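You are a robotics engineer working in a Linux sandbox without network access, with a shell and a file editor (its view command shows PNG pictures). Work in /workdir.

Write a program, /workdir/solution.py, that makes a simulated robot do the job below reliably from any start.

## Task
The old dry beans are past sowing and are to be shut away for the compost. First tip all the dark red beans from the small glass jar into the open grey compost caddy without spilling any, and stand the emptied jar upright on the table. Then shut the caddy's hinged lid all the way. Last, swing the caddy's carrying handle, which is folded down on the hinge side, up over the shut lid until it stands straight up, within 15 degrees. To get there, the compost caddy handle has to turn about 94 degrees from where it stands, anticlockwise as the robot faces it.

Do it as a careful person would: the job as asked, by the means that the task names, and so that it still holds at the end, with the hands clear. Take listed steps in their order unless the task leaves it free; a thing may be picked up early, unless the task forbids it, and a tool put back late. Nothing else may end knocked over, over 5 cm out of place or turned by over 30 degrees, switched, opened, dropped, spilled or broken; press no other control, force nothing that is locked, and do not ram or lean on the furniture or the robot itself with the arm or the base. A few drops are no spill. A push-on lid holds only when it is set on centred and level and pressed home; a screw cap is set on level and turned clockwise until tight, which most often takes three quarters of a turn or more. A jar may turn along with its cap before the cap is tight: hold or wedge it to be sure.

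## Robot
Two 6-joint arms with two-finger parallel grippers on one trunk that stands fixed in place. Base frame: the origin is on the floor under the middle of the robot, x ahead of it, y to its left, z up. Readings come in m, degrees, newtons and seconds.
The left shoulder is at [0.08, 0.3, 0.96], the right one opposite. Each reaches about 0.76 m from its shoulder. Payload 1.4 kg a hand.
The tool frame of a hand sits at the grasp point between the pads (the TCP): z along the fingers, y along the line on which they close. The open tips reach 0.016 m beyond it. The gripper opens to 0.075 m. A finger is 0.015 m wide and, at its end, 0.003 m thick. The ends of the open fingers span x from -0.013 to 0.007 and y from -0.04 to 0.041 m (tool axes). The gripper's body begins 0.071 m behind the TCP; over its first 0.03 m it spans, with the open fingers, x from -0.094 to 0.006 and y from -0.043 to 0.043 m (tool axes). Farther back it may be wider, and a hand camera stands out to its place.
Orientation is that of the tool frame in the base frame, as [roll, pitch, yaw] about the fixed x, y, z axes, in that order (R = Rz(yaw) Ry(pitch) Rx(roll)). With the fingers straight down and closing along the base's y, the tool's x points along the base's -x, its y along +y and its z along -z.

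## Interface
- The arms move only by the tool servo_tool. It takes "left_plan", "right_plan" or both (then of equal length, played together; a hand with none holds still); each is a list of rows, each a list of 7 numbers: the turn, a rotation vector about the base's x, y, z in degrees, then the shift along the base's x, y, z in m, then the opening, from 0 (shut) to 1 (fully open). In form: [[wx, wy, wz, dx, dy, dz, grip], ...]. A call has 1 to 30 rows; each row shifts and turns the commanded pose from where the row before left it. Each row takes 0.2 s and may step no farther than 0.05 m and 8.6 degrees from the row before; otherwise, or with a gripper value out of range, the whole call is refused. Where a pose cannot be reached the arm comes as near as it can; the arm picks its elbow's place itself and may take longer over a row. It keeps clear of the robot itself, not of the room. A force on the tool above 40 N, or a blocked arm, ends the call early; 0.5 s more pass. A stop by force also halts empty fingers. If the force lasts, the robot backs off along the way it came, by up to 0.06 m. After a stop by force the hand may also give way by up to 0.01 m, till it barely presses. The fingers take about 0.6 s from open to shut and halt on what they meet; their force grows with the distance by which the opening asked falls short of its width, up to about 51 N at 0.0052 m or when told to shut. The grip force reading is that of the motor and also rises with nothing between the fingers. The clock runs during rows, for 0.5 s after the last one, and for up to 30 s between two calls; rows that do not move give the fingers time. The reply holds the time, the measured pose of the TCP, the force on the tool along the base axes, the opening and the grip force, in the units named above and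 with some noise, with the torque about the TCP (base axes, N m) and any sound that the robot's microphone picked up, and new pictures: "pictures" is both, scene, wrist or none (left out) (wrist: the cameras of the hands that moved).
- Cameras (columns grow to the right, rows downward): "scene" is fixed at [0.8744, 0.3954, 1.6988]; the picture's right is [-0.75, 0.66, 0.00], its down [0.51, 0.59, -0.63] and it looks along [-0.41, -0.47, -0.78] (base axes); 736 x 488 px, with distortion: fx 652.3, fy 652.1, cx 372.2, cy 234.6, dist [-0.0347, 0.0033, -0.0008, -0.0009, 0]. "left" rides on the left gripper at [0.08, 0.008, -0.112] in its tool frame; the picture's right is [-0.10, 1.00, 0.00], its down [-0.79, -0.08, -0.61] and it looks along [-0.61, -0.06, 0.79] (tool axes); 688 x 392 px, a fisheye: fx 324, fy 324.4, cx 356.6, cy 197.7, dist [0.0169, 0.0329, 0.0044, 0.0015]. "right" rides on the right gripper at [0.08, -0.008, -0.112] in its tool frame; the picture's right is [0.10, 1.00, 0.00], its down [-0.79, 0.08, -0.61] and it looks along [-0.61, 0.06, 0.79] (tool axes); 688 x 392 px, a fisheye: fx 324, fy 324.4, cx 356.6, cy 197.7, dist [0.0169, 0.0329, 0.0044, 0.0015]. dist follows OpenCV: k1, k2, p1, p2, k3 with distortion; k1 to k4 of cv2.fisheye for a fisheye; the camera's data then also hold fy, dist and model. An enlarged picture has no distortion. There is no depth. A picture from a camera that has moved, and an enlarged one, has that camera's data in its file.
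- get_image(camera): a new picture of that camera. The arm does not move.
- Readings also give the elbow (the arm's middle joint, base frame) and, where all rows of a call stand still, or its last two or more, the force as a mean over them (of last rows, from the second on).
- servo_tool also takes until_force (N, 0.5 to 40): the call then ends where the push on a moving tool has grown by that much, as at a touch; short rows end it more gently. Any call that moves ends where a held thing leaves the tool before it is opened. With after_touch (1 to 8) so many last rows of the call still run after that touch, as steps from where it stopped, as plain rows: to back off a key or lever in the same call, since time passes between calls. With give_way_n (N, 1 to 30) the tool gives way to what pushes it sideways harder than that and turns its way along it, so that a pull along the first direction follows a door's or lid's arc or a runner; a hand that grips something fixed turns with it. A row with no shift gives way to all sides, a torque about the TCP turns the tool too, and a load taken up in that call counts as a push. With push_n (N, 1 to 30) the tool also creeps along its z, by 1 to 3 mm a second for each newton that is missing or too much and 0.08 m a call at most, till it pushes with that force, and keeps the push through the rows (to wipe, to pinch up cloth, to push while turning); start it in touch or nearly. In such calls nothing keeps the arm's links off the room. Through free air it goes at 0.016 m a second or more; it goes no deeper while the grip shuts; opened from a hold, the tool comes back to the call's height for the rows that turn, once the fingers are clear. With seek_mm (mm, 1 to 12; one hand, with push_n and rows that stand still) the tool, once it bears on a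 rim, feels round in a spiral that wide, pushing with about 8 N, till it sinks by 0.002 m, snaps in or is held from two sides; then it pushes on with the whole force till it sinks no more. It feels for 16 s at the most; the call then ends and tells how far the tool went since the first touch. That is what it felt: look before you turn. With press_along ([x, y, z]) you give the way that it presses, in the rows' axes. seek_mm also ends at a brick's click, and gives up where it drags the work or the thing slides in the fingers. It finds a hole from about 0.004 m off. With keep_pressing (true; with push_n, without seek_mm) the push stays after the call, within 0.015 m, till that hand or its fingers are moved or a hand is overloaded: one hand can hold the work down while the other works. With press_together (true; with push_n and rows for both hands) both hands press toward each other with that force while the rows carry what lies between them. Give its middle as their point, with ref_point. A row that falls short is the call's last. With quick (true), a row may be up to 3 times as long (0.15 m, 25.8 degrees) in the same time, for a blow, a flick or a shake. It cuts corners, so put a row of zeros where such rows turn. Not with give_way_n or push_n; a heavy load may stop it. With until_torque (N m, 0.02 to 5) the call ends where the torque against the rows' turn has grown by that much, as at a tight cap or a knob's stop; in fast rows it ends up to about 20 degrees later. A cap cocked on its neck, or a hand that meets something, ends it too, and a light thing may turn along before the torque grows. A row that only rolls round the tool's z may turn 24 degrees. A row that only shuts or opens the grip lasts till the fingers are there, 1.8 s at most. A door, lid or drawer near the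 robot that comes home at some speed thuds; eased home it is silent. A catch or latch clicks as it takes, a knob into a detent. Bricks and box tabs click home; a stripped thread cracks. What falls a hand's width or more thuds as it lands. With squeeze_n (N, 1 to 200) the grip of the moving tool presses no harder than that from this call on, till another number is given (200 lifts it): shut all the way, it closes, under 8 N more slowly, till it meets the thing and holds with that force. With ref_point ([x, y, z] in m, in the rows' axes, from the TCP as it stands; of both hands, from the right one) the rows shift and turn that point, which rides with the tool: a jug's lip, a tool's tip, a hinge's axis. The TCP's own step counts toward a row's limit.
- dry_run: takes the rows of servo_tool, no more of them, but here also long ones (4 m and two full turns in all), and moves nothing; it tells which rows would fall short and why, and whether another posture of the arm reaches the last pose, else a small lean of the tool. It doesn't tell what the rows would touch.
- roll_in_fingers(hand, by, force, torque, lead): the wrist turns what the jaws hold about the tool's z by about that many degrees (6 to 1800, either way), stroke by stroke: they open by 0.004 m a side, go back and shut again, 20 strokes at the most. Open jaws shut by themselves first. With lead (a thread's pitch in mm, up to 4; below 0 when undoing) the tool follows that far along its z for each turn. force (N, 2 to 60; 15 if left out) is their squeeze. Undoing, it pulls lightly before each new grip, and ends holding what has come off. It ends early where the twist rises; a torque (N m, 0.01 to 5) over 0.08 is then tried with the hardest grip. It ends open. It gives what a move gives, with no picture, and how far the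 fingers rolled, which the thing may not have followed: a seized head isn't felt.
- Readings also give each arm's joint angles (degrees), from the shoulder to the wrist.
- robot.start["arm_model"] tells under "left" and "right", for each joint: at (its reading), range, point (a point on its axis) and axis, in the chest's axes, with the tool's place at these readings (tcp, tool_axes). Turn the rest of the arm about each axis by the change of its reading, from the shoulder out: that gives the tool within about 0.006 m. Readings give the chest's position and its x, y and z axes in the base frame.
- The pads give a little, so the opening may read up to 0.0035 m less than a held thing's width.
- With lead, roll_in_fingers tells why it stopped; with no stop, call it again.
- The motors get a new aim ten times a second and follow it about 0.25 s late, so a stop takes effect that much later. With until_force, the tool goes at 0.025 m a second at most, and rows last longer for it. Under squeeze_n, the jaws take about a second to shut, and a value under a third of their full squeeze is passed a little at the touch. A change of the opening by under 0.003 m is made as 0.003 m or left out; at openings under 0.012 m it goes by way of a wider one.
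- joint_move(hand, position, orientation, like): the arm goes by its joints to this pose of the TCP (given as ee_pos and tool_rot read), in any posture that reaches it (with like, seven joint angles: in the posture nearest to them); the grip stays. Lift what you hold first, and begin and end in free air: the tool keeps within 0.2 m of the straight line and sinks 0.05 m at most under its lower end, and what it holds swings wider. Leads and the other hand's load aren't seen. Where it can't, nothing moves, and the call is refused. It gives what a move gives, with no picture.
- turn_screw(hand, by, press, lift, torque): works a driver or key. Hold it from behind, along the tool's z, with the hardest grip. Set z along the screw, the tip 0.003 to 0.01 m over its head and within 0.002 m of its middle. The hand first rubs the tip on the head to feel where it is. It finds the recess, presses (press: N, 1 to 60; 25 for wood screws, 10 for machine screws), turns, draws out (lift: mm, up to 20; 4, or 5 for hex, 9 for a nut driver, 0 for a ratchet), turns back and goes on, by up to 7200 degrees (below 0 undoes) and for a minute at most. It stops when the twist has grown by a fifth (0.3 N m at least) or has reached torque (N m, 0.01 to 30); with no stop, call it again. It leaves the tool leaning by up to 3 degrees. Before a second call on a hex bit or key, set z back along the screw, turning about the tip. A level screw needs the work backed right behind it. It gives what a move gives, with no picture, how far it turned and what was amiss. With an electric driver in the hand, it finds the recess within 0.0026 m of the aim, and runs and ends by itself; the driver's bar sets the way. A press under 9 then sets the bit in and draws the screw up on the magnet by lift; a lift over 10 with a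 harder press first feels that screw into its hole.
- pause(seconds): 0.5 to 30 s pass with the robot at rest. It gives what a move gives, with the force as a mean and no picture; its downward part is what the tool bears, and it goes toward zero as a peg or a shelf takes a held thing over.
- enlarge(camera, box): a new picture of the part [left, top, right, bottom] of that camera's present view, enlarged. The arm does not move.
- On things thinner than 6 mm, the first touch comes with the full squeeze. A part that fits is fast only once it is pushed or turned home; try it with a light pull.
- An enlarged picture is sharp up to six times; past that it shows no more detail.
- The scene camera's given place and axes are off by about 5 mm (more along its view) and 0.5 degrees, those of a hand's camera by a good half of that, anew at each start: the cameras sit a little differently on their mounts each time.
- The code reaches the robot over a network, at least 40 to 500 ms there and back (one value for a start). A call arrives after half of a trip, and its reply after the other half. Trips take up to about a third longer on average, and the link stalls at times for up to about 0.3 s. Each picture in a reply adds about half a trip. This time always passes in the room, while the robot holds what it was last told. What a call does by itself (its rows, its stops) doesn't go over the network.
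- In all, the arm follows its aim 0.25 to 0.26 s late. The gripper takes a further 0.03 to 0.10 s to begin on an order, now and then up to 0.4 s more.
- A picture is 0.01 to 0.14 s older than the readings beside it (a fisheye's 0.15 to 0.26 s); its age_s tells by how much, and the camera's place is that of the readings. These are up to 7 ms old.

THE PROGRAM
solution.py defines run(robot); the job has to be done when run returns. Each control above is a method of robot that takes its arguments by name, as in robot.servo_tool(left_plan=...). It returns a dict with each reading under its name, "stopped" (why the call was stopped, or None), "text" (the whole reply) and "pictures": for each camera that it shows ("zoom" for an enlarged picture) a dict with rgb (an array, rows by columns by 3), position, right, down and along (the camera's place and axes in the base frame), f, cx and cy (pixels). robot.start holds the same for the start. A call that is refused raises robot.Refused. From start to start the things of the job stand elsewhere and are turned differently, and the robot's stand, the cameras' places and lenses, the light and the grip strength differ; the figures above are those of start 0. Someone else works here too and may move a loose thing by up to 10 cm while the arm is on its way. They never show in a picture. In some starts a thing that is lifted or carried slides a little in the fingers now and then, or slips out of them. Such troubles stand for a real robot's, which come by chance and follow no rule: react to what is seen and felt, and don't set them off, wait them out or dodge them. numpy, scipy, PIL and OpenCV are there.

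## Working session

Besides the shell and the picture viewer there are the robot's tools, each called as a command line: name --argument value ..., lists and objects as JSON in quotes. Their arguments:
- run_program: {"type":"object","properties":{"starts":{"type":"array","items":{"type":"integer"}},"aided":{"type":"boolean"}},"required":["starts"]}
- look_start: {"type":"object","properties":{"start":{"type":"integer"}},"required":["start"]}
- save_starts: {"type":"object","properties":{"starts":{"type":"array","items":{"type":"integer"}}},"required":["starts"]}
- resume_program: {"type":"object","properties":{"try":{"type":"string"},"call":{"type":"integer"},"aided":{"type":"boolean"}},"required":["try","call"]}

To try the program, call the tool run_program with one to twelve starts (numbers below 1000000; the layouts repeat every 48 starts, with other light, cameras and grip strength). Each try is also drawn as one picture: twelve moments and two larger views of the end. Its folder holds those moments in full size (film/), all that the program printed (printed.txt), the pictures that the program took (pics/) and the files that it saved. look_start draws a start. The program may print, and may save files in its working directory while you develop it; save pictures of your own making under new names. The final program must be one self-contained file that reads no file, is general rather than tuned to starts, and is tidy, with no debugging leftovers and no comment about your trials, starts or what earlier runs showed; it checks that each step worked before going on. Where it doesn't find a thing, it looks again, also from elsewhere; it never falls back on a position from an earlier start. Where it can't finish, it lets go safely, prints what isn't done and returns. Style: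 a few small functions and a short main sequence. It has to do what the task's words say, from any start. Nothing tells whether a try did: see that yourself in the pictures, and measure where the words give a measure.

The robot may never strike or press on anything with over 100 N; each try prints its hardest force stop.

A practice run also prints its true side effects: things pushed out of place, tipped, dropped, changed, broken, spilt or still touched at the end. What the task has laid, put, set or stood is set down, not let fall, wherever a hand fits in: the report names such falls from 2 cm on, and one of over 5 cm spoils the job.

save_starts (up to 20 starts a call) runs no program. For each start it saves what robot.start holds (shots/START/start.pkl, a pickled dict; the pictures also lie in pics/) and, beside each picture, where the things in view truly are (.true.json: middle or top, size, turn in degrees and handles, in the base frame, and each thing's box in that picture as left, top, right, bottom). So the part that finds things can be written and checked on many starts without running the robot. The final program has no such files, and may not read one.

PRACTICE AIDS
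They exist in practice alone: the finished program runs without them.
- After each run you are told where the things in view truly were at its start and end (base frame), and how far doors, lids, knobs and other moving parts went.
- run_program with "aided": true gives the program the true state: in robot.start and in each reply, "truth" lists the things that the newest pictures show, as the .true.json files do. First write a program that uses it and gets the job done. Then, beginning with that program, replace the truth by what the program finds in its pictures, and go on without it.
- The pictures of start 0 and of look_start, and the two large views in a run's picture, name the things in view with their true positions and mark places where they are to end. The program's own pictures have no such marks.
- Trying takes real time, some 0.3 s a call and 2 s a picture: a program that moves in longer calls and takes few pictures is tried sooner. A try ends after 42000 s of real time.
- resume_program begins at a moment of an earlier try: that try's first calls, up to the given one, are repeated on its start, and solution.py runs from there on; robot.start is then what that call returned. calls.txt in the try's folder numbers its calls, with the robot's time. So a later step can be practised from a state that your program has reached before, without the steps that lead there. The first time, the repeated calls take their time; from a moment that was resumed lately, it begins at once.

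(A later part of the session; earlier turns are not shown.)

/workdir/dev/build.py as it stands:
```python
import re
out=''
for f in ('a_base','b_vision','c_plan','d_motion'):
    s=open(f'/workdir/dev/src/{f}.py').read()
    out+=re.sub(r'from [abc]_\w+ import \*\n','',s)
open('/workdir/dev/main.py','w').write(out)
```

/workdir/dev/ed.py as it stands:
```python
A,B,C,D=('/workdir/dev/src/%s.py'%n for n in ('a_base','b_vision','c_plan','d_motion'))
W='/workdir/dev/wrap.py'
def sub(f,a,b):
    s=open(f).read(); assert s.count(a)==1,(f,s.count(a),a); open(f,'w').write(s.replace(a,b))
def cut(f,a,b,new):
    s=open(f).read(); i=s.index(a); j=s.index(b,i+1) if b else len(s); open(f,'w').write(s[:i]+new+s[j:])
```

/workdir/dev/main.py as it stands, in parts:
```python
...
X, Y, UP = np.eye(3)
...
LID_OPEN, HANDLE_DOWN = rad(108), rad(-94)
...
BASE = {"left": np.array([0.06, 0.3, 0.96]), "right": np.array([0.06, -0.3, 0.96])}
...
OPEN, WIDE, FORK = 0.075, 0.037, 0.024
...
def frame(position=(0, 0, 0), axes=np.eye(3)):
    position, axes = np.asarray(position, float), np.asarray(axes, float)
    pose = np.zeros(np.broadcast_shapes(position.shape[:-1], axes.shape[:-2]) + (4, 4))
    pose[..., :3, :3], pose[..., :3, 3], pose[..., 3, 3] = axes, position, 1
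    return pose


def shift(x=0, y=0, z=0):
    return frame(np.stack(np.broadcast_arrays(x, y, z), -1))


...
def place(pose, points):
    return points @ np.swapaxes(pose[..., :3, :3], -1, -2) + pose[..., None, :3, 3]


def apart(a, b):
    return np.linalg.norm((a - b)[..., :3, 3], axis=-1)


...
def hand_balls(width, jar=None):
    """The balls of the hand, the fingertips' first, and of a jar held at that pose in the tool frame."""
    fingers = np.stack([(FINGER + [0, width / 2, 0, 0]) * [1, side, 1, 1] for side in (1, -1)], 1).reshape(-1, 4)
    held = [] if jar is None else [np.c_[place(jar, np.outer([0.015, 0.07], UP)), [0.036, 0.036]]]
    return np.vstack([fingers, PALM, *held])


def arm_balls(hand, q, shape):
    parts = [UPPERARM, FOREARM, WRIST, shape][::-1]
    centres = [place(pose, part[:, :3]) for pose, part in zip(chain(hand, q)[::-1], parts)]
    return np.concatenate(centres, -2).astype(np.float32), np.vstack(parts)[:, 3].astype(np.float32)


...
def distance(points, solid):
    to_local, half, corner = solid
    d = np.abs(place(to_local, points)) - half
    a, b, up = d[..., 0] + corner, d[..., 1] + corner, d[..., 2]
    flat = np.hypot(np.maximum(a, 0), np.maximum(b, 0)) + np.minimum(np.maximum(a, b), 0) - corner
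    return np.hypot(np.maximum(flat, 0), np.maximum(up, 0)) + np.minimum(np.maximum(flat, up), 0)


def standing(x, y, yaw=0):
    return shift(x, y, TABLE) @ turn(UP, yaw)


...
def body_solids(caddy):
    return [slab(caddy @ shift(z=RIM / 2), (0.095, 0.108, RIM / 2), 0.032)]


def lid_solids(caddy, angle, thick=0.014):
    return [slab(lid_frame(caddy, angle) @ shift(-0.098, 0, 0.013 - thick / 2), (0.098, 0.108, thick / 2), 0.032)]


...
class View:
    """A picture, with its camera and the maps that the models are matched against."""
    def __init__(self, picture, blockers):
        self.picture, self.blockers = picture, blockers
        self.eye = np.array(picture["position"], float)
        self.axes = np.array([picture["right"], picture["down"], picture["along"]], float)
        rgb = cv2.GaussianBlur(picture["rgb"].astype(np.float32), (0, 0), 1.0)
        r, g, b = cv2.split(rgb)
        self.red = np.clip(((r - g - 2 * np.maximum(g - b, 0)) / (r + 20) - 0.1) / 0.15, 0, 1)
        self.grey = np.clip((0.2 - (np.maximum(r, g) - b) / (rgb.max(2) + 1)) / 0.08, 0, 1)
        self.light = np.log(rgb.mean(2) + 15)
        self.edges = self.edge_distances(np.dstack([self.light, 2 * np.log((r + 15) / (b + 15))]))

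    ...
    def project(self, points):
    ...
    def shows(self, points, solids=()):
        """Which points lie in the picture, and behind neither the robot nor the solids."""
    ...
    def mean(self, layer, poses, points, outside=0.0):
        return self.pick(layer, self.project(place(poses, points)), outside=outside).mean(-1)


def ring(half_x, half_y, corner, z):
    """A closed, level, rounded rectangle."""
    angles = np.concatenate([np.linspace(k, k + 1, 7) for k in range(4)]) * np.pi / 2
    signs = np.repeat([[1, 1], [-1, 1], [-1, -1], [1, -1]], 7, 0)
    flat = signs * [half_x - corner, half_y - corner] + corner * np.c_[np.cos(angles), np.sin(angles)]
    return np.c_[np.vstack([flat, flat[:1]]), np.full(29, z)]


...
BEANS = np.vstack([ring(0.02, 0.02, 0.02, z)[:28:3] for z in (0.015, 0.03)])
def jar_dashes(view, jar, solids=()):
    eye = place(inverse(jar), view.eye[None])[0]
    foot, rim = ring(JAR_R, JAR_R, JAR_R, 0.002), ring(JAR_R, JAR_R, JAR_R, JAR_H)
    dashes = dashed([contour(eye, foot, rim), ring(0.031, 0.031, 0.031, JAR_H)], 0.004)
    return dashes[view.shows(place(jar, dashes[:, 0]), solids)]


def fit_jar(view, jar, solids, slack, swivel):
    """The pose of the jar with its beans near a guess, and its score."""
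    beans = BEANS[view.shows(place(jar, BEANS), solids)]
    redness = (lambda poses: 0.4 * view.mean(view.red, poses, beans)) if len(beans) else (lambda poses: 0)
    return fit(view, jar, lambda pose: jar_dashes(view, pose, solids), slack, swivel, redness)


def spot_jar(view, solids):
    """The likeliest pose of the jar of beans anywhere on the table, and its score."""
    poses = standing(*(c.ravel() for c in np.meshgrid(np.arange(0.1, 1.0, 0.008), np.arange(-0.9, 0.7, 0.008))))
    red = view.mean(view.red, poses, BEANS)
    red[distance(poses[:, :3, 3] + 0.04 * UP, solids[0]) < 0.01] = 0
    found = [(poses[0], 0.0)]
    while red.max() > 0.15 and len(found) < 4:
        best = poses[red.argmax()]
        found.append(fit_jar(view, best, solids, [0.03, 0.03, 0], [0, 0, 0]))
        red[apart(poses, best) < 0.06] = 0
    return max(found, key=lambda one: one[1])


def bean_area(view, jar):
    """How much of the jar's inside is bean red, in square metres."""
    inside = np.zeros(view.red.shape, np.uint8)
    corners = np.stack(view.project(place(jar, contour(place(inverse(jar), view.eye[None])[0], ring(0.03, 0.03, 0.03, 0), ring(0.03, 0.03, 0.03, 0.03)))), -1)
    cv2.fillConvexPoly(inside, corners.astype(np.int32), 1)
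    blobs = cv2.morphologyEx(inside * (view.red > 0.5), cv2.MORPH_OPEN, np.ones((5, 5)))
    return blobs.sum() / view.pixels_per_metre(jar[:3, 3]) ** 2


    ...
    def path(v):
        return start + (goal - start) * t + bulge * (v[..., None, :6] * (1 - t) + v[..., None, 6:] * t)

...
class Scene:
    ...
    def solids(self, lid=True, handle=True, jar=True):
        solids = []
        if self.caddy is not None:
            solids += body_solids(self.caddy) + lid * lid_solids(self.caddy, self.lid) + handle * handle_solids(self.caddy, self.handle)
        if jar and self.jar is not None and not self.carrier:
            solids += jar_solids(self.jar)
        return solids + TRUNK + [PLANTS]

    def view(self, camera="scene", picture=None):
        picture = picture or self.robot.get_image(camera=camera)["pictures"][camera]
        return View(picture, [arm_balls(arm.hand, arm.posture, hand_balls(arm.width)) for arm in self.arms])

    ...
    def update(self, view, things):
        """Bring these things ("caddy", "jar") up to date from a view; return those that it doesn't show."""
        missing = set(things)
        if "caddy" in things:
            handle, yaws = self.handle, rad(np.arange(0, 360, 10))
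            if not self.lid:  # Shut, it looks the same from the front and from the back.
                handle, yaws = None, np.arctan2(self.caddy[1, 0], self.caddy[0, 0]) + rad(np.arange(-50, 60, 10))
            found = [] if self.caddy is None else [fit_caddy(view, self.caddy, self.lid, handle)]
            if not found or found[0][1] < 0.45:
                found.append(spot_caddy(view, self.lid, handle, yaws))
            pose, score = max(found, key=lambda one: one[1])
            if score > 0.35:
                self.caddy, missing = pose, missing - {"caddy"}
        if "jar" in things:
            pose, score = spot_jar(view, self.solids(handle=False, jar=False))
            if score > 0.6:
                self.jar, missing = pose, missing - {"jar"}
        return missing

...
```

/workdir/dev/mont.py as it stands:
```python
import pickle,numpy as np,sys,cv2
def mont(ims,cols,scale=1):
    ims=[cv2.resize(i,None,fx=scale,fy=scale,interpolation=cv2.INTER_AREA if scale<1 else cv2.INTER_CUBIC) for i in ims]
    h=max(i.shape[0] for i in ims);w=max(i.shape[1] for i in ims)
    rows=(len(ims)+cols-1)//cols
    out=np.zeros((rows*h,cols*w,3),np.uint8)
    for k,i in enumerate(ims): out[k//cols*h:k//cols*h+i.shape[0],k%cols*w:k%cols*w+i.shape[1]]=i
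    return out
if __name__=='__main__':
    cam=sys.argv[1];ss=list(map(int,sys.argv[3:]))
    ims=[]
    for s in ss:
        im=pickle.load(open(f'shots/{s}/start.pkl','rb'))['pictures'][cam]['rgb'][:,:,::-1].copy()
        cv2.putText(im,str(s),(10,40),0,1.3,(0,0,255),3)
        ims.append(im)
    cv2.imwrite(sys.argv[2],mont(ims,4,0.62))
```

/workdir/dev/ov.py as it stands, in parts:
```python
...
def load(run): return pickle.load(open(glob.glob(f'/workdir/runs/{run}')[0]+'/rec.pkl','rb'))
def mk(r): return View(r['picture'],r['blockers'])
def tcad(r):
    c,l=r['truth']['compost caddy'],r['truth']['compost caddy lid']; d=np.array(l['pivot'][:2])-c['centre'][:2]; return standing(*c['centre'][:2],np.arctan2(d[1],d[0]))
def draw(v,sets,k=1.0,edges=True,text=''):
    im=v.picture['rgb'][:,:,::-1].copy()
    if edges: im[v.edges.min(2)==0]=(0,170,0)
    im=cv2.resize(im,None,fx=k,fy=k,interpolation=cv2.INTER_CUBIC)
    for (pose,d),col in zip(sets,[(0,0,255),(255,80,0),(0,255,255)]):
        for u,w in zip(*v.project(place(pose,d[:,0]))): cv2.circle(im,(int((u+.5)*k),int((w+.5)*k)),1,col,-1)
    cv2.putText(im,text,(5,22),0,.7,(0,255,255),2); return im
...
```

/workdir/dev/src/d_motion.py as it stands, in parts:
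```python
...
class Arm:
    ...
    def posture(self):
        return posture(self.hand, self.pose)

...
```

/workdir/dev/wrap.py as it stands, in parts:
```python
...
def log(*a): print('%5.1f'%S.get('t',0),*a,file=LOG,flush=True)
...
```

View /workdir/dev/v.png

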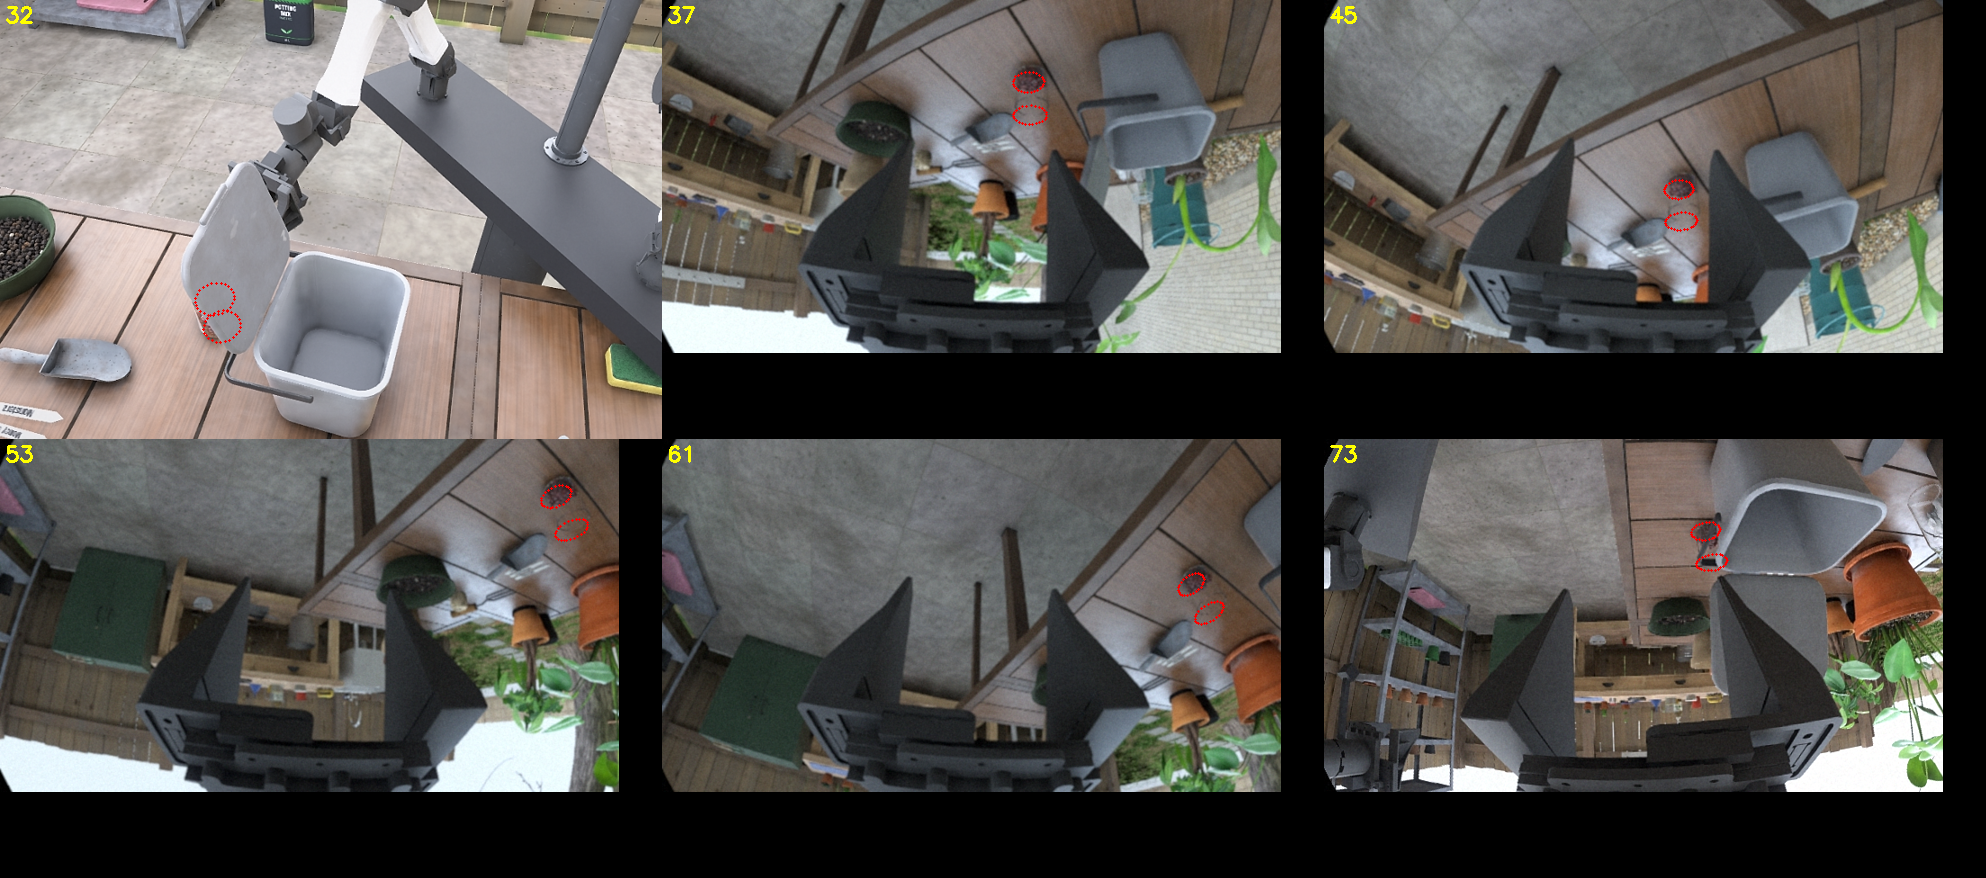

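```bash
cd /workdir/dev; cat > r1.py <<'E'
from ov import *
import os
out=[]
for d in sorted(glob.glob('/workdir/runs/02[0-6]_start*')):
    if not os.path.exists(d+'/rec.pkl'): continue
    try: R=pickle.load(open(d+'/rec.pkl','rb'))
    except Exception as e: continue
    seen=set()
    for r in R:
        if r['camera']=='scene' or r['held'] is not None or r['step']!='tip_beans' or 'jar of bean seeds' not in r['truth']: continue
        f=[x for x in r['fits']]
        v=mk(r); t=np.array(r['truth']['jar of bean seeds']['centre']); j=standing(*t[:2])
        if r['camera'] in seen: continue
        if f and f[0][2]>.6: j=f[0][1]
        else: continue
        seen.add(r['camera'])
        pts=np.vstack([ring(.02,.02,.02,z) for z in (.012,.02)])
        rgb=cv2.GaussianBlur(v.picture['rgb'].astype(np.float32),(0,0),1.0)
        u,w=v.project(place(j,pts)); c=rgb[np.rint(w).astype(int).clip(0,391),np.rint(u).astype(int).clip(0,687)]
        tp=ring(.06,.06,.06,0); u,w=v.project(place(j,tp)); tb=np.median(rgb[np.rint(w).astype(int).clip(0,391),np.rint(u).astype(int).clip(0,687)],0)
        print(d[-11:],r['camera'],r['n'],'beans',c.mean(0).round(),'table',tb.round(),'red %.2f'%v.mean(v.red,j,BEANS),'score %.2f'%f[0][2])
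E
OMP_NUM_THREADS=1 python r1.py
```

```text
/020_start0 right 9 beans [94. 66. 67.] table [132. 108.  97.] red 0.65 score 0.86
/020_start1 right 9 beans [87. 68. 70.] table [136. 127. 122.] red 0.53 score 0.82
020_start12 right 15 beans [80. 51. 52.] table [101.  67.  63.] red 0.92 score 0.90
020_start22 right 9 beans [92. 60. 59.] table [129.  97.  93.] red 0.70 score 0.78
020_start25 right 11 beans [92. 64. 65.] table [130. 103.  89.] red 0.84 score 0.95
020_start30 right 9 beans [104.  69.  67.] table [162. 136. 125.] red 0.84 score 0.90
021_start22 right 9 beans [87. 57. 56.] table [136. 102.  87.] red 0.78 score 0.76
/024_start1 right 9 beans [85. 65. 67.] table [137. 129. 126.] red 0.58 score 0.83
024_start12 right 8 beans [94. 67. 68.] table [129. 114. 112.] red 0.84 score 0.90
024_start20 right 9 beans [96. 69. 70.] table [153. 133. 127.] red 0.83 score 0.88
024_start22 right 9 beans [86. 57. 55.] table [146. 113. 100.] red 0.84 score 0.77
024_start25 right 11 beans [89. 63. 64.] table [127. 102.  89.] red 0.87 score 0.95
024_start43 right 9 beans [99. 67. 64.] table [137. 108.  83.] red 0.67 score 0.88
026_start50 right 9 beans [80. 62. 65.] table [108.  91.  79.] red 0.50 score 0.66
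026_start50 left 73 beans [123.  86. 102.] table [ 93.  93. 104.] red 0.94 score 0.63
026_start51 right 9 beans [83. 52. 52.] table [136. 105. 102.] red 0.84 score 0.94
026_start52 right 9 beans [97. 68. 67.] table [144. 118. 107.] red 0.83 score 0.88
026_start53 right 10 beans [91. 64. 63.] table [152. 128. 118.] red 0.88 score 1.03
026_start54 right 9 beans [90. 62. 65.] table [134. 120. 115.] red 0.88 score 0.90
026_start55 right 9 beans [81. 57. 60.] table [111.  85.  74.] red 0.73 score 0.88
026_start56 right 9 beans [86. 59. 55.] table [114.  90.  88.] red 0.69 score 0.91
026_start57 right 9 beans [99. 61. 58.] table [149. 114. 101.] red 0.93 score 0.99
026_start58 right 9 beans [96. 72. 75.] table [153. 148. 147.] red 0.70 score 0.92
026_start59 right 9 beans [83. 58. 58.] table [115.  88.  74.] red 0.93 score 0.98
026_start61 left 10 beans [77. 57. 60.] table [136. 116. 111.] red 0.78 score 0.98
026_start62 right 9 beans [81. 53. 50.] table [117.  84.  67.] red 0.74 score 0.84
```

```bash
cd /workdir/dev; ls ../runs | awk -F_ '{print $1}' | uniq -c | tr '\n' ' '; grep -l "left the tool" ../runs/*/log.txt; cat ../runs/026_start59/printed.txt
```

```text
      1 002       1 005       1 006       1 007       4 008       1 009       1 010       1 011       1 012       2 013       2 014       1 015       3 016       1 017       1 018       1 019       6 020       1 021       1 022       1 023       6 024       6 025      12 026 ../runs/020_start1/log.txt
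../runs/024_start22/log.txt
../runs/024_start25/log.txt
../runs/026_start59/log.txt
tip_beans: the right arm stopped in row 14 (right hand): the held thing left the tool; the commanded pose is n
```

```bash
cd /workdir/dev; for r in 020_start1 024_start22 024_start25; do echo "#### $r"; grep -n -B7 -A3 "stopped in row.*left the tool" ../runs/$r/log.txt | cut -c1-190 | head -16; done
```

```text
#### 020_start1
15- 30.0    settle [0 1 1] -> [0 1 1] 0 [ 0.2  0.8 -0.6  0.4 -0.2  0.2]
16- 30.0 sight_jar 15 moved [ 0 -1 -2] err [10  3 16] inhand [-4 -2 48] 0.88
17- 32.1    settle [-1  2  2] -> [-1  2  2] 0 [ 0.2  0.8 -0.6  0.4 -0.2  0.2]
18- 32.1 sight_jar 17 moved [-2  0 -1] err [ 9  2 15] inhand [ 6 -2  1] 1.01
19- 35.4    settle [2 2 3] -> [ 0  0 -2] 2 [-0.1  0.3  0.2 -0.1  0.3 -0.1]
20- 36.8 grip right 0 -> 0.0657
21- 36.8 sight_jar 22 moved [1 2 1] err [ 9  3 16] inhand [-1  2  1] 0.91
22: 41.7    ! 24 ['stopped in row 5 (right hand): the held thing left the tool; the commanded pose is now the measured one']
23: 41.7 HITCH tip_beans the right arm stopped: stopped in row 5 (right hand): the held thing left the tool; the commanded pose is now the measured one
24- 41.7 == let_go call 24
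25- 43.3 grip right 0.075 -> 0.0745
26- 47.9 == tip_beans call 27
#### 024_start22
116-266.6 route right gap 62 table 100 0.4s
117-275.1 update 140 ['caddy'] missing [] caddy [  6 -16   0  -2] jar [35  1 15] scores [0.51]
118-275.1 sight_caddy 141 moved [-1 22  4] err [ 5  6  4 -2] 0.72 rel 
119-275.1 route right gap 25 table 100 0.4s
120-282.4    settle [-1 -2  6] -> [ 0 -1  0] 1 [ 0.1  0.6 -0.5  0.5 -0.2  0.1]
121-284.6    settle [-1 -1  1] -> [-1 -1  1] 0 [ 0.1  0.6 -0.5  0.5 -0.2  0.1]
122-289.1 grip right 0 -> 0.0129
123:291.3    ! 149 ['stopped in row 8 (right hand): the held thing left the tool; the commanded pose is now the measured one']
124-293.1 grip right 0.055 -> 0.0546
125:295.2 HITCH raise_handle the right arm stopped in row 8 (right hand): the held thing left the tool; the commanded pose is now the measured one
126:295.2 PRINT raise_handle: the right arm stopped in row 8 (right hand): the held thing left the tool; the commanded pose is now the measured one
127-295.2 == raise_handle call 151
128-295.2 route right gap 20 table 113 0.4s
129-303.2 update 154 ['caddy'] missing [] caddy [  6 -17   0  -1] jar [35  1 15] scores [0.51]
#### 024_start25
23- 35.3 sight_jar 18 moved [ 7 -2  1] err [ 5 -3 -1] inhand [-11  -4  49] 0.98
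24- 37.4    settle [-1  0  0] -> [-1  0  0] 0 [-0.1  0.8 -0.8  0.8  0.3 -0.2]
25- 37.4 sight_jar 20 moved [-5 -1  0] err [-1 -4 -2] inhand [ 5  0 -3] 1.06
26- 41.6    settle [ 0  0 -5] -> [0 0 1] 3 [-0.  -1.   0.3 -0.1  0.1 -0. ]
27- 43.0 grip right 0 -> 0.0659
28- 43.0 sight_jar 26 moved [ 1 -2  1] err [-1 -4 -1] inhand [ 3 -3  1] 1.03
29- 46.6    settle [4 2 6] -> [4 2 5] 1 [-0.1 -0.1  0.3  1.   0.2  0. ]
30: 48.3    ! 29 ['stopped in row 5 (right hand): the held thing left the tool; the commanded pose is now the measured one']
31: 48.3 HITCH tip_beans the right arm stopped in row 5 (right hand): the held thing left the tool; the commanded pose is now the measured one
32: 48.3 PRINT tip_beans: the right arm stopped in row 5 (right hand): the held thing left the tool; the commanded pose is now the measured one
33- 49.9 == let_go call 30
34- 51.8 grip right 0.075 -> 0.0751
35- 56.4 == tip_beans call 33
--
106-197.8 route left gap 20 table 171 0.4s
107-204.7    settle [1 1 6] -> [0 0 1] 1 [-0.1  0.3  0.6 -0.5  0.1 -0.3]
```

```bash
cd /workdir/dev; ls ../shots/3 ../shots/3/pics; cat > r2.py <<'E'
"""collect jar views with truth"""
from ov import *
import os,json
D=[]
for s in range(60):
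    p=f'/workdir/shots/{s}'
    st=pickle.load(open(p+'/start.pkl','rb'))
    T={}
    for f in glob.glob(p+'/**/*.true.json',recursive=True):
        t=json.load(open(f))
        for x in (t if isinstance(t,list) else t.get('things',[])): T[x['name']]=x
    if 'jar of bean seeds' not in T: print(s,'no jar'); continue
    bl=[]
    for h in BASE:
        pose=frame(st[h+'_ee_pos'],Rotation.from_euler('xyz',st[h+'_tool_rot'],degrees=True).as_matrix()); bl.append(arm_balls(h,posture(h,pose),hand_balls(OPEN)))
    for cam,pic in st['pictures'].items(): D.append(dict(id=f's{s}',camera=cam,picture=pic,blockers=bl,truth=T))
for d in sorted(glob.glob('/workdir/runs/02[0-6]_start*')):
    try: R=pickle.load(open(d+'/rec.pkl','rb'))
    except Exception as e: continue
    for r in R:
        if r['held'] is not None or r['step']!='tip_beans' or 'jar of bean seeds' not in r['truth'] or r['n']>80: continue
        if r['camera']!='scene' and apart(r['pose'],frame(r['truth']['jar of bean seeds']['centre']))<.15: continue
        D.append(dict(id=d.split('/')[-1]+':%d'%r['n'],camera=r['camera'],picture=r['picture'],blockers=r['blockers'],truth=r['truth']))
pickle.dump(D,open('jars.pkl','wb')); print(len(D))
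E
OMP_NUM_THREADS=1 python r2.py
```

```text
../shots/3:
pics
start.pkl

../shots/3/pics:
000_left.json
000_left.png
000_left.true.json
000_right.json
000_right.png
000_right.true.json
000_scene.json
000_scene.png
000_scene.true.json
328
```

```bash
cd /workdir/dev; cat > r3.py <<'E'
from ov import *
D=pickle.load(open('jars.pkl','rb'))
def newred(pic):
    rgb=cv2.GaussianBlur(pic['rgb'].astype(np.float32),(0,0),1.0)
    r,g,b=cv2.split(np.log(rgb+10)); m=r+b-2*g; m=m-np.median(m)
    return m,r-b-np.median(r-b),r-g-np.median(r-g)
rows=[]
for d in D:
    v=View(d['picture'],d['blockers']); j=standing(*d['truth']['jar of bean seeds']['centre'][:2])
    try: c=tcad(d); so=body_solids(c)+lid_solids(c,LID_OPEN)
    except Exception: so=[]
    vis=v.shows(place(j,BEANS),so).mean()
    if vis<.9: continue
    m,rb,rg=newred(d['picture'])
    g=np.arange(-.03,.031,.004); P=j@shift(*(c.ravel() for c in np.meshgrid(g,g)))
    k=v.mean(m,P,BEANS).argmax()
    rows.append((d['id'],d['camera'],v.mean(m,P[k],BEANS),v.mean(rb,P[k],BEANS),v.mean(rg,P[k],BEANS),v.mean(v.red,P[k],BEANS),np.linalg.norm(v.eye-j[:3,3]),v.mean(v.light,P[k],BEANS)-np.median(v.light)))
for cam in ('scene','hand'):
    A=np.array([r[2:] for r in rows if (r[1]=='scene')==(cam=='scene')]); print(cam,len(A)); np.set_printoptions(precision=2); print(np.percentile(A,[0,5,25,50,75,100],axis=0))
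for r in sorted(rows,key=lambda r:r[2])[:14]: print(r[0],r[1],np.array(r[2:]))
E
OMP_NUM_THREADS=1 python r3.py
```

```text
scene 123
[[ 0.29  0.21  0.26  0.64  0.93 -0.66]
 [ 0.31  0.25  0.29  0.73  0.93 -0.55]
 [ 0.34  0.3   0.33  0.83  1.02 -0.47]
 [ 0.37  0.32  0.35  0.9   1.1  -0.41]
 [ 0.39  0.35  0.39  0.94  1.3  -0.36]
 [ 0.67  0.65  0.67  1.    1.91 -0.26]]
hand 70
[[-0.02 -0.17 -0.08  0.    0.28 -0.58]
 [ 0.22  0.13  0.18  0.46  0.33 -0.5 ]
 [ 0.28  0.19  0.25  0.6   0.35 -0.37]
 [ 0.3   0.22  0.27  0.78  0.36 -0.34]
 [ 0.32  0.24  0.29  0.86  0.53 -0.27]
 [ 0.4   0.35  0.37  0.96  0.88  0.21]]
s22 left [-0.02 -0.17 -0.08  0.    0.88  0.21]
s33 left [ 0.   -0.17 -0.08  0.    0.77  0.16]
s36 left [ 0.05 -0.01  0.03  0.07  0.77  0.1 ]
s47 left [ 0.21  0.15  0.17  0.52  0.67 -0.26]
s43 right [ 0.23  0.18  0.21  0.49  0.5  -0.58]
s15 left [ 0.24  0.13  0.19  0.54  0.7  -0.36]
s41 left [ 0.24  0.17  0.21  0.74  0.66 -0.34]
026_start50:45 right [ 0.26  0.17  0.21  0.44  0.65 -0.27]
020_start1:9 right [ 0.26  0.2   0.23  0.52  0.35 -0.32]
s33 right [ 0.26  0.17  0.22  0.58  0.54 -0.49]
s26 left [ 0.27  0.2   0.24  0.76  0.62 -0.32]
026_start50:61 right [ 0.27  0.22  0.25  0.51  0.71 -0.36]
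020_start0:9 right [ 0.27  0.14  0.21  0.75  0.34 -0.26]
s17 right [ 0.28  0.2   0.24  0.65  0.43 -0.36]
```

```bash
cd /workdir/dev; cat > r4.py <<'E'
from ov import *
D=pickle.load(open('jars.pkl','rb'))
def newred(pic):
    rgb=cv2.GaussianBlur(pic['rgb'].astype(np.float32),(0,0),1.0)
    r,g,b=cv2.split(np.log(rgb+10)-np.median(np.log(rgb+10)-np.log(rgb[...,1:2]+10),(0,1)))
    return np.clip((np.minimum(r+b-2*g,2*(r-b))-.12)/.12,0,1)
ims=[]
for want,cam in [('026_start50:37','right'),('026_start50:73','left'),('s43','right'),('s15','left'),('026_start51:9','right'),('s12','scene')]:
    d=[d for d in D if d['id']==want and d['camera']==cam][0]
    v=View(d['picture'],d['blockers'])
    for m in (None,v.red,newred(d['picture'])):
        im=d['picture']['rgb'][:,:,::-1] if m is None else np.dstack([(m*255).astype(np.uint8)]*3)
        ims.append(cv2.resize(im,(480,274)))
cv2.imwrite('v.png',mont(ims,3))
E
OMP_NUM_THREADS=1 python r4.py
```

```text
(no output)
```

View /workdir/dev/v.png

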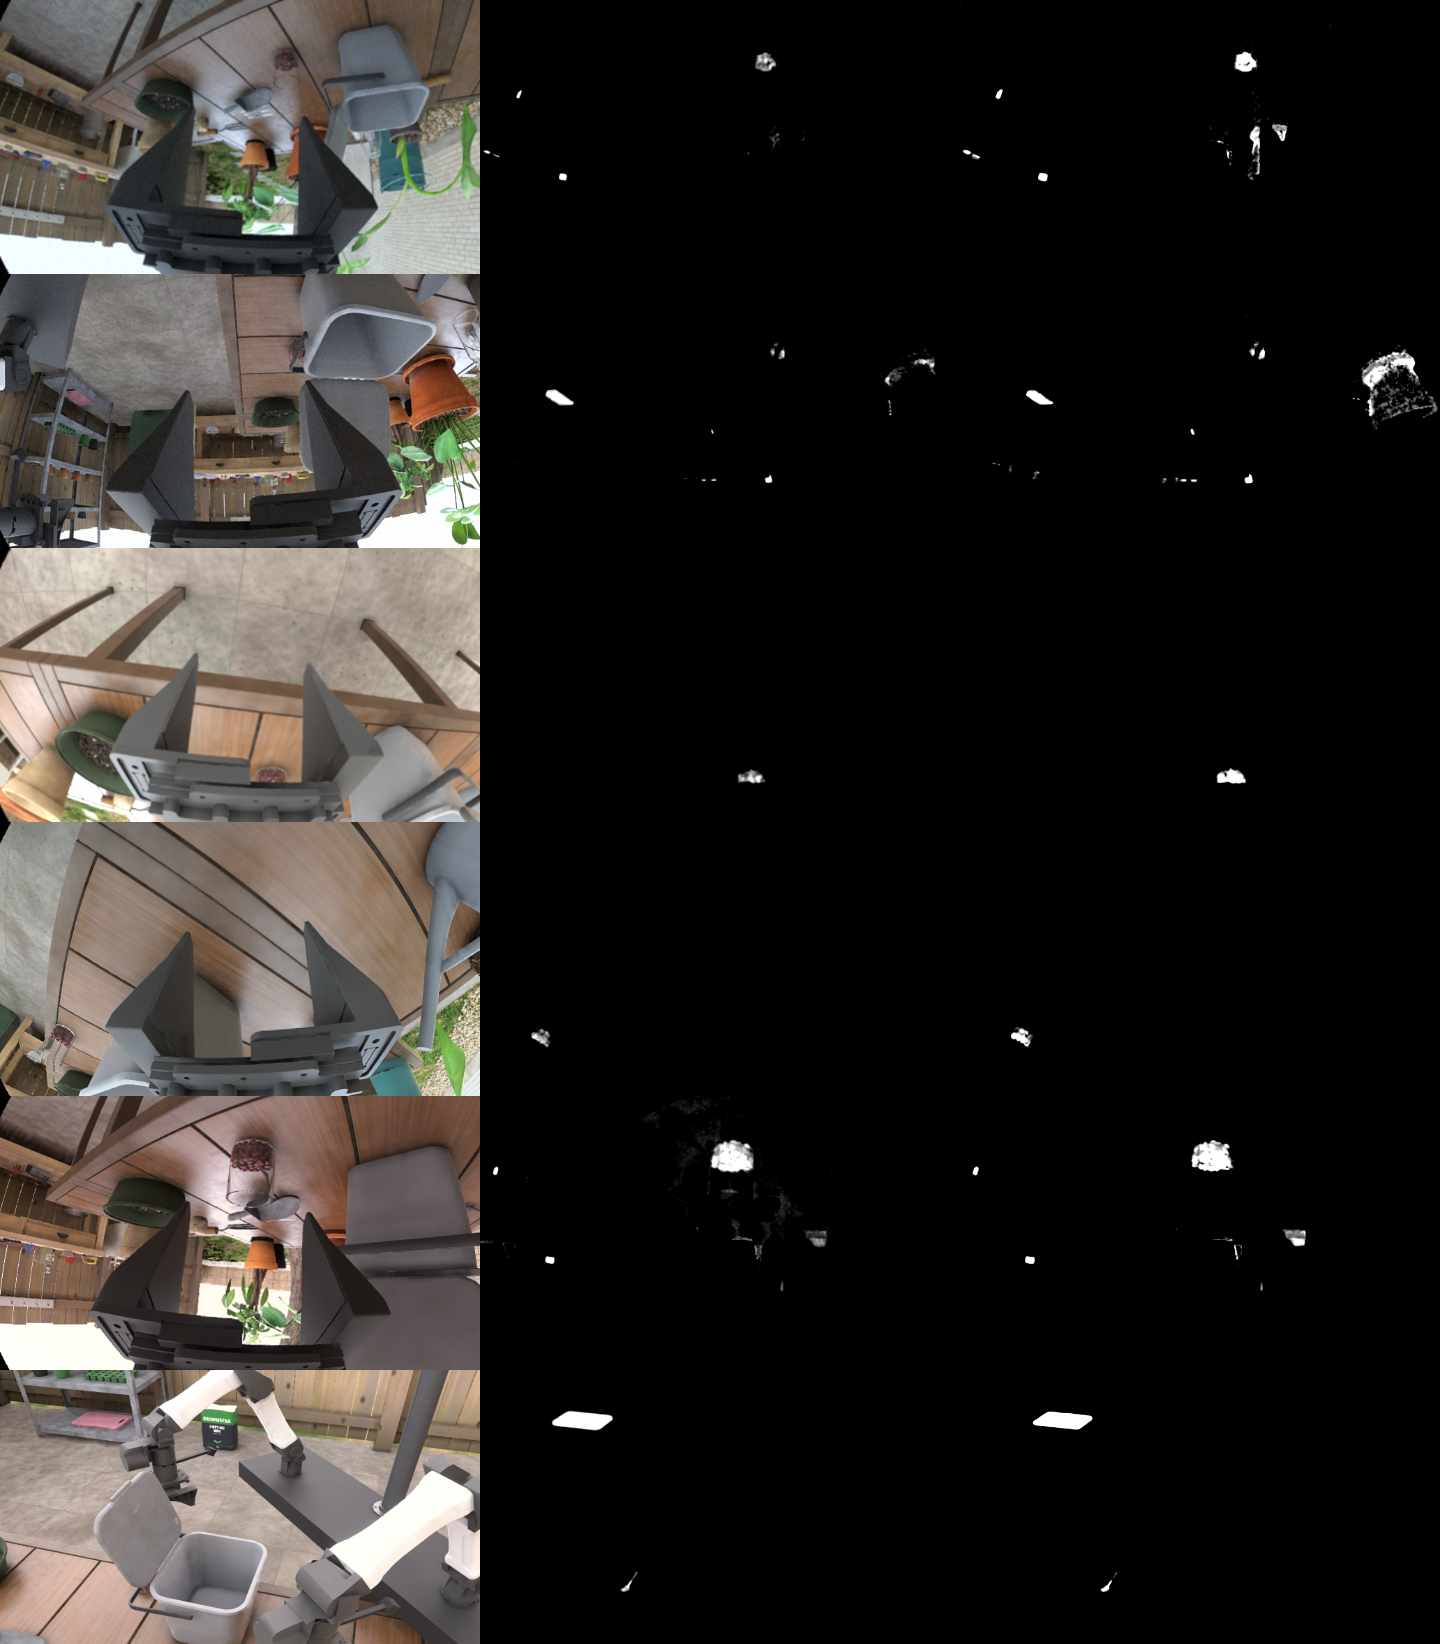

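```bash
cd /workdir/dev; cat > r5.py <<'E'
from ov import *
D=pickle.load(open('jars.pkl','rb'))
J=np.array([d['truth']['jar of bean seeds']['centre'][:2] for d in D]); np.set_printoptions(precision=2); print(J.min(0),J.max(0))
def newred(v):
    rgb=np.log(cv2.GaussianBlur(v.picture['rgb'].astype(np.float32),(0,0),1.0)+10)
    r,g,b=cv2.split(rgb-np.median(rgb-rgb[...,1:2],(0,1)))
    return np.clip((np.min([r+b-2*g,2*(r-b),.5-(g-b)],0)-.12)/.12,0,1)
HALO=ring(.06,.06,.06,.02)[:28:2]
poses=standing(*(c.ravel() for c in np.meshgrid(np.arange(0.2,0.95,0.008),np.arange(-0.7,0.6,0.008))))
rows=[]
for d in D:
    v=View(d['picture'],d['blockers']); j=standing(*d['truth']['jar of bean seeds']['centre'][:2])
    try: c=tcad(d); so=body_solids(c)+lid_solids(c,LID_OPEN)
    except Exception: so=[]
    vis=v.shows(place(j,BEANS),so).mean()
    red=newred(v); s=v.mean(red,poses,BEANS)-v.mean(red,poses,HALO)
    near=apart(poses,j)<.08
    k=np.argmax(np.where(near,-9,s)); kt=np.argmax(np.where(near,s,-9))
    rows.append((d['id'],d['camera'],vis,s[kt],apart(poses[kt],j),s[k],*poses[k,:2,3]))
print('low true'); 
for r in sorted([r for r in rows if r[2]>.9],key=lambda r:r[3])[:12]: print(r[0],r[1],np.array(r[2:]))
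print('high false')
for r in sorted(rows,key=lambda r:-r[5])[:16]: print(r[0],r[1],np.array(r[2:]))
E
OMP_NUM_THREADS=1 python r5.py
```

```text
[ 0.28 -0.66] [0.83 0.  ]
low true
s22 left [ 1.    0.    0.08  0.    0.2  -0.7 ]
s33 left [ 1.    0.    0.08  0.    0.2  -0.7 ]
s36 left [ 1.    0.36  0.08  0.68  0.56 -0.21]
026_start55:5 scene [ 1.    0.64  0.01  0.    0.2  -0.7 ]
026_start55:8 scene [ 1.    0.66  0.01  0.    0.2  -0.7 ]
s47 right [ 1.    0.67  0.01  0.    0.2  -0.7 ]
s47 left [ 1.    0.68  0.04  0.33  0.43 -0.2 ]
s15 left [ 1.    0.74  0.02  0.09  0.55 -0.16]
s43 right [ 0.95  0.75  0.01  0.    0.2  -0.7 ]
020_start0:9 right [ 1.    0.77  0.01  0.15  0.91 -0.7 ]
020_start1:32 right [ 1.    0.78  0.05  0.32  0.79 -0.14]
s41 left [ 1.    0.79  0.01  0.06  0.45 -0.17]
high false
s45 left [ 0.1   0.74  0.07  0.73  0.66 -0.26]
s32 left [ 0.4   0.68  0.08  0.69  0.72 -0.16]
s36 left [ 1.    0.36  0.08  0.68  0.56 -0.21]
s31 right [0.   0.   0.08 0.62 0.94 0.24]
026_start53:10 right [1.   0.94 0.03 0.5  0.89 0.13]
026_start54:40 right [1.   0.87 0.05 0.46 0.9  0.14]
026_start54:9 right [1.   0.89 0.05 0.45 0.94 0.12]
s53 right [0.   0.   0.08 0.41 0.94 0.25]
s54 right [0.2  0.33 0.08 0.4  0.94 0.2 ]
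s6 right [ 0.35  0.35  0.07  0.35  0.7  -0.16]
s39 left [ 0.45  0.38  0.08  0.35  0.68 -0.2 ]
s40 left [ 0.    0.    0.08  0.35  0.94 -0.6 ]
s26 left [ 1.    0.96  0.04  0.33  0.54 -0.12]
s47 left [ 1.    0.68  0.04  0.33  0.43 -0.2 ]
020_start1:32 right [ 1.    0.78  0.05  0.32  0.79 -0.14]
026_start61:10 left [ 1.    0.8   0.02  0.32  0.9  -0.21]
```

```bash
cd /workdir/dev; cp -r src src_026; cp main.py main_026.py; python - <<'E'
from ed import *
cut(B,"        rgb = cv2.GaussianBlur(picture","        self.grey =",'''        rgb = cv2.GaussianBlur(picture["rgb"].astype(np.float32), (0, 0), 1.0)
        r, g, b = cv2.split(rgb)
        tint = np.log((rgb + 10) / (g[..., None] + 10))
        more_red, _, more_blue = cv2.split(tint - np.median(tint, (0, 1)))
        self.red = np.clip(np.min([more_red + more_blue, 2 * (more_red - more_blue), 0.5 + more_blue], 0) / 0.12 - 1, 0, 1)
''')
cut(B,"def spot_jar(","def bean_area",'''def spot_jar(view, solids):
    """The pose of the jar, found by its patch of bean red anywhere within reach; None if there is no such patch."""
    poses = standing(*(c.ravel() for c in np.meshgrid(np.arange(0.15, 0.9, 0.008), np.arange(-0.9, 0.9, 0.008))))
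    in_reach = np.min([apart(poses, standing(*base[:2])) for base in BASE.values()], 0) < 0.82
    poses = poses[in_reach & (distance(poses[:, :3, 3] + 0.04 * UP, solids[0]) > 0.01)]
    patch = view.mean(view.red, poses, BEANS) - view.mean(view.red, poses, ring(0.06, 0.06, 0.06, 0.02)[::2])
    if patch.max() > 0.4:
        return fit_jar(view, poses[patch.argmax()], solids, [0.03, 0.03, 0], [0, 0, 0])[0]


''')
sub(D,'''            pose, score = spot_jar(view, self.solids(handle=False, jar=False))
            if score > 0.6:
''','''            pose = spot_jar(view, self.solids(handle=False, jar=False))
            if pose is not None:
''')
E
python build.py; cat > r6.py <<'E'
from ov import *
import main_026 as O
D=pickle.load(open('jars.pkl','rb')); np.set_printoptions(precision=2)
rows=[]
for d in D:
    v=View(d['picture'],d['blockers']); j=standing(*d['truth']['jar of bean seeds']['centre'][:2])
    try: c=tcad(d); so=body_solids(c)+lid_solids(c,LID_OPEN)
    except Exception: continue
    vis=v.shows(place(j,BEANS),so).mean()
    p=spot_jar(v,so); e=-1 if p is None else apart(p,j)*1e3
    p,s=O.spot_jar(O.View(d['picture'],d['blockers']),so); eo=-1 if s<.6 else apart(p,j)*1e3
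    rows.append((d['id'],d['camera'],vis,e,eo))
for cam in ('scene','hand'):
  for lo,hi in((0,.05),(.05,.5),(.5,.9),(.9,1.1)):
    A=np.array([r[3:] for r in rows if (r[1]=='scene')==(cam=='scene') and lo<=r[2]<hi]).reshape(-1,2)
    print(cam,lo,len(A),*['found %d med %.0f max %.0f |'%((a>=0).sum(),np.median(a[a>=0]) if (a>=0).any() else 0,a.max(initial=0)) for a in A.T])
for r in rows:
    if r[3]>(25 if r[1]=='scene' else 55) or (r[3]<0 and r[4]>=0): print(r[0],r[1],np.array(r[2:]))
E
OMP_NUM_THREADS=1 python r6.py
```

```text
scene 0 10 found 0 med 0 max 0 | found 0 med 0 max 0 |
scene 0.05 10 found 0 med 0 max 0 | found 0 med 0 max 0 |
scene 0.5 8 found 5 med 10 max 15 | found 5 med 10 max 15 |
scene 0.9 123 found 123 med 8 max 28 | found 123 med 8 max 30 |
hand 0 67 found 1 med 41 max 41 | found 0 med 0 max 0 |
hand 0.05 21 found 8 med 33 max 108 | found 6 med 37 max 112 |
hand 0.5 19 found 17 med 15 max 903 | found 12 med 15 max 903 |
hand 0.9 70 found 68 med 17 max 86 | found 60 med 15 max 56 |
s10 right [ 0.55 77.83 -1.  ]
s30 left [ 0.5  65.28 -1.  ]
s32 left [  0.4  108.39 111.62]
s34 left [ 0.6  -1.   94.44]
s36 left [ 1.   86.07 -1.  ]
s45 left [ 0.1  82.04 -1.  ]
s54 scene [ 1.   27.73 27.88]
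s54 right [ 0.2  -1.   49.75]
020_start22:26 right [ 0.25 59.41 59.45]
026_start50:73 left [  0.5  903.43 903.35]
026_start54:5 scene [ 1.   27.49 27.31]
026_start54:8 scene [ 1.   27.79 27.83]
026_start54:36 scene [ 1.   26.95 30.13]
026_start54:39 scene [ 1.   27.28 30.  ]
```

```bash
cd /workdir/dev; cat > r7.py <<'E'
from ov import *
np.set_printoptions(precision=2)
ims=[]
for d in sorted(glob.glob('/workdir/runs/02[46]_start*')):
    R=pickle.load(open(d+'/rec.pkl','rb'))
    for r in R:
        if r['step']=='stand_jar' and r['camera']!='scene' and r['fits']:
            v=mk(r); g,f,sc=r['fits'][0]; so=body_solids(r['caddy'])+lid_solids(r['caddy'],LID_OPEN)
            side=r['pose'][:3,1]*[1,1,0]
            t=[fit_jar(v,frame(k*side)@g,so,[.03,.03,.025],[.06,.06,0])[1] for k in (0,.1,-.1)]
            print(d[-11:],np.array(t),'bean %.0f'%(bean_area(v,f)*1e6))
            ims.append(draw(v,[(f,jar_dashes(v,f))],.7,edges=False,text=d[-7:]+' %.2f'%t[0]))
cv2.imwrite('v.png',mont(ims[4:13],3))
E
OMP_NUM_THREADS=1 python r7.py
```

```text
/024_start1 [0.68 0.43 0.52] bean 0
024_start12 [0.61 0.56 0.67] bean 0
024_start20 [0.74 0.54 0.7 ] bean 0
024_start22 [0.39 0.31 0.36] bean 0
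024_start25 [0.8  0.59 0.58] bean 116
024_start43 [0.71 0.52 0.45] bean 0
026_start51 [0.8  0.67 0.66] bean 0
026_start52 [0.67 0.45 0.55] bean 0
026_start53 [0.76 0.84 0.62] bean 0
026_start54 [0.74 0.76 0.51] bean 0
026_start55 [0.61 0.15 0.47] bean 0
026_start56 [0.83 0.6  0.73] bean 0
026_start57 [0.69 0.59 0.64] bean 0
026_start58 [0.88 0.49 0.71] bean 0
026_start59 [0.71 0.58 0.59] bean 0
026_start61 [0.86 0.59 0.82] bean 0
026_start62 [0.57 0.31 0.48] bean 0
```

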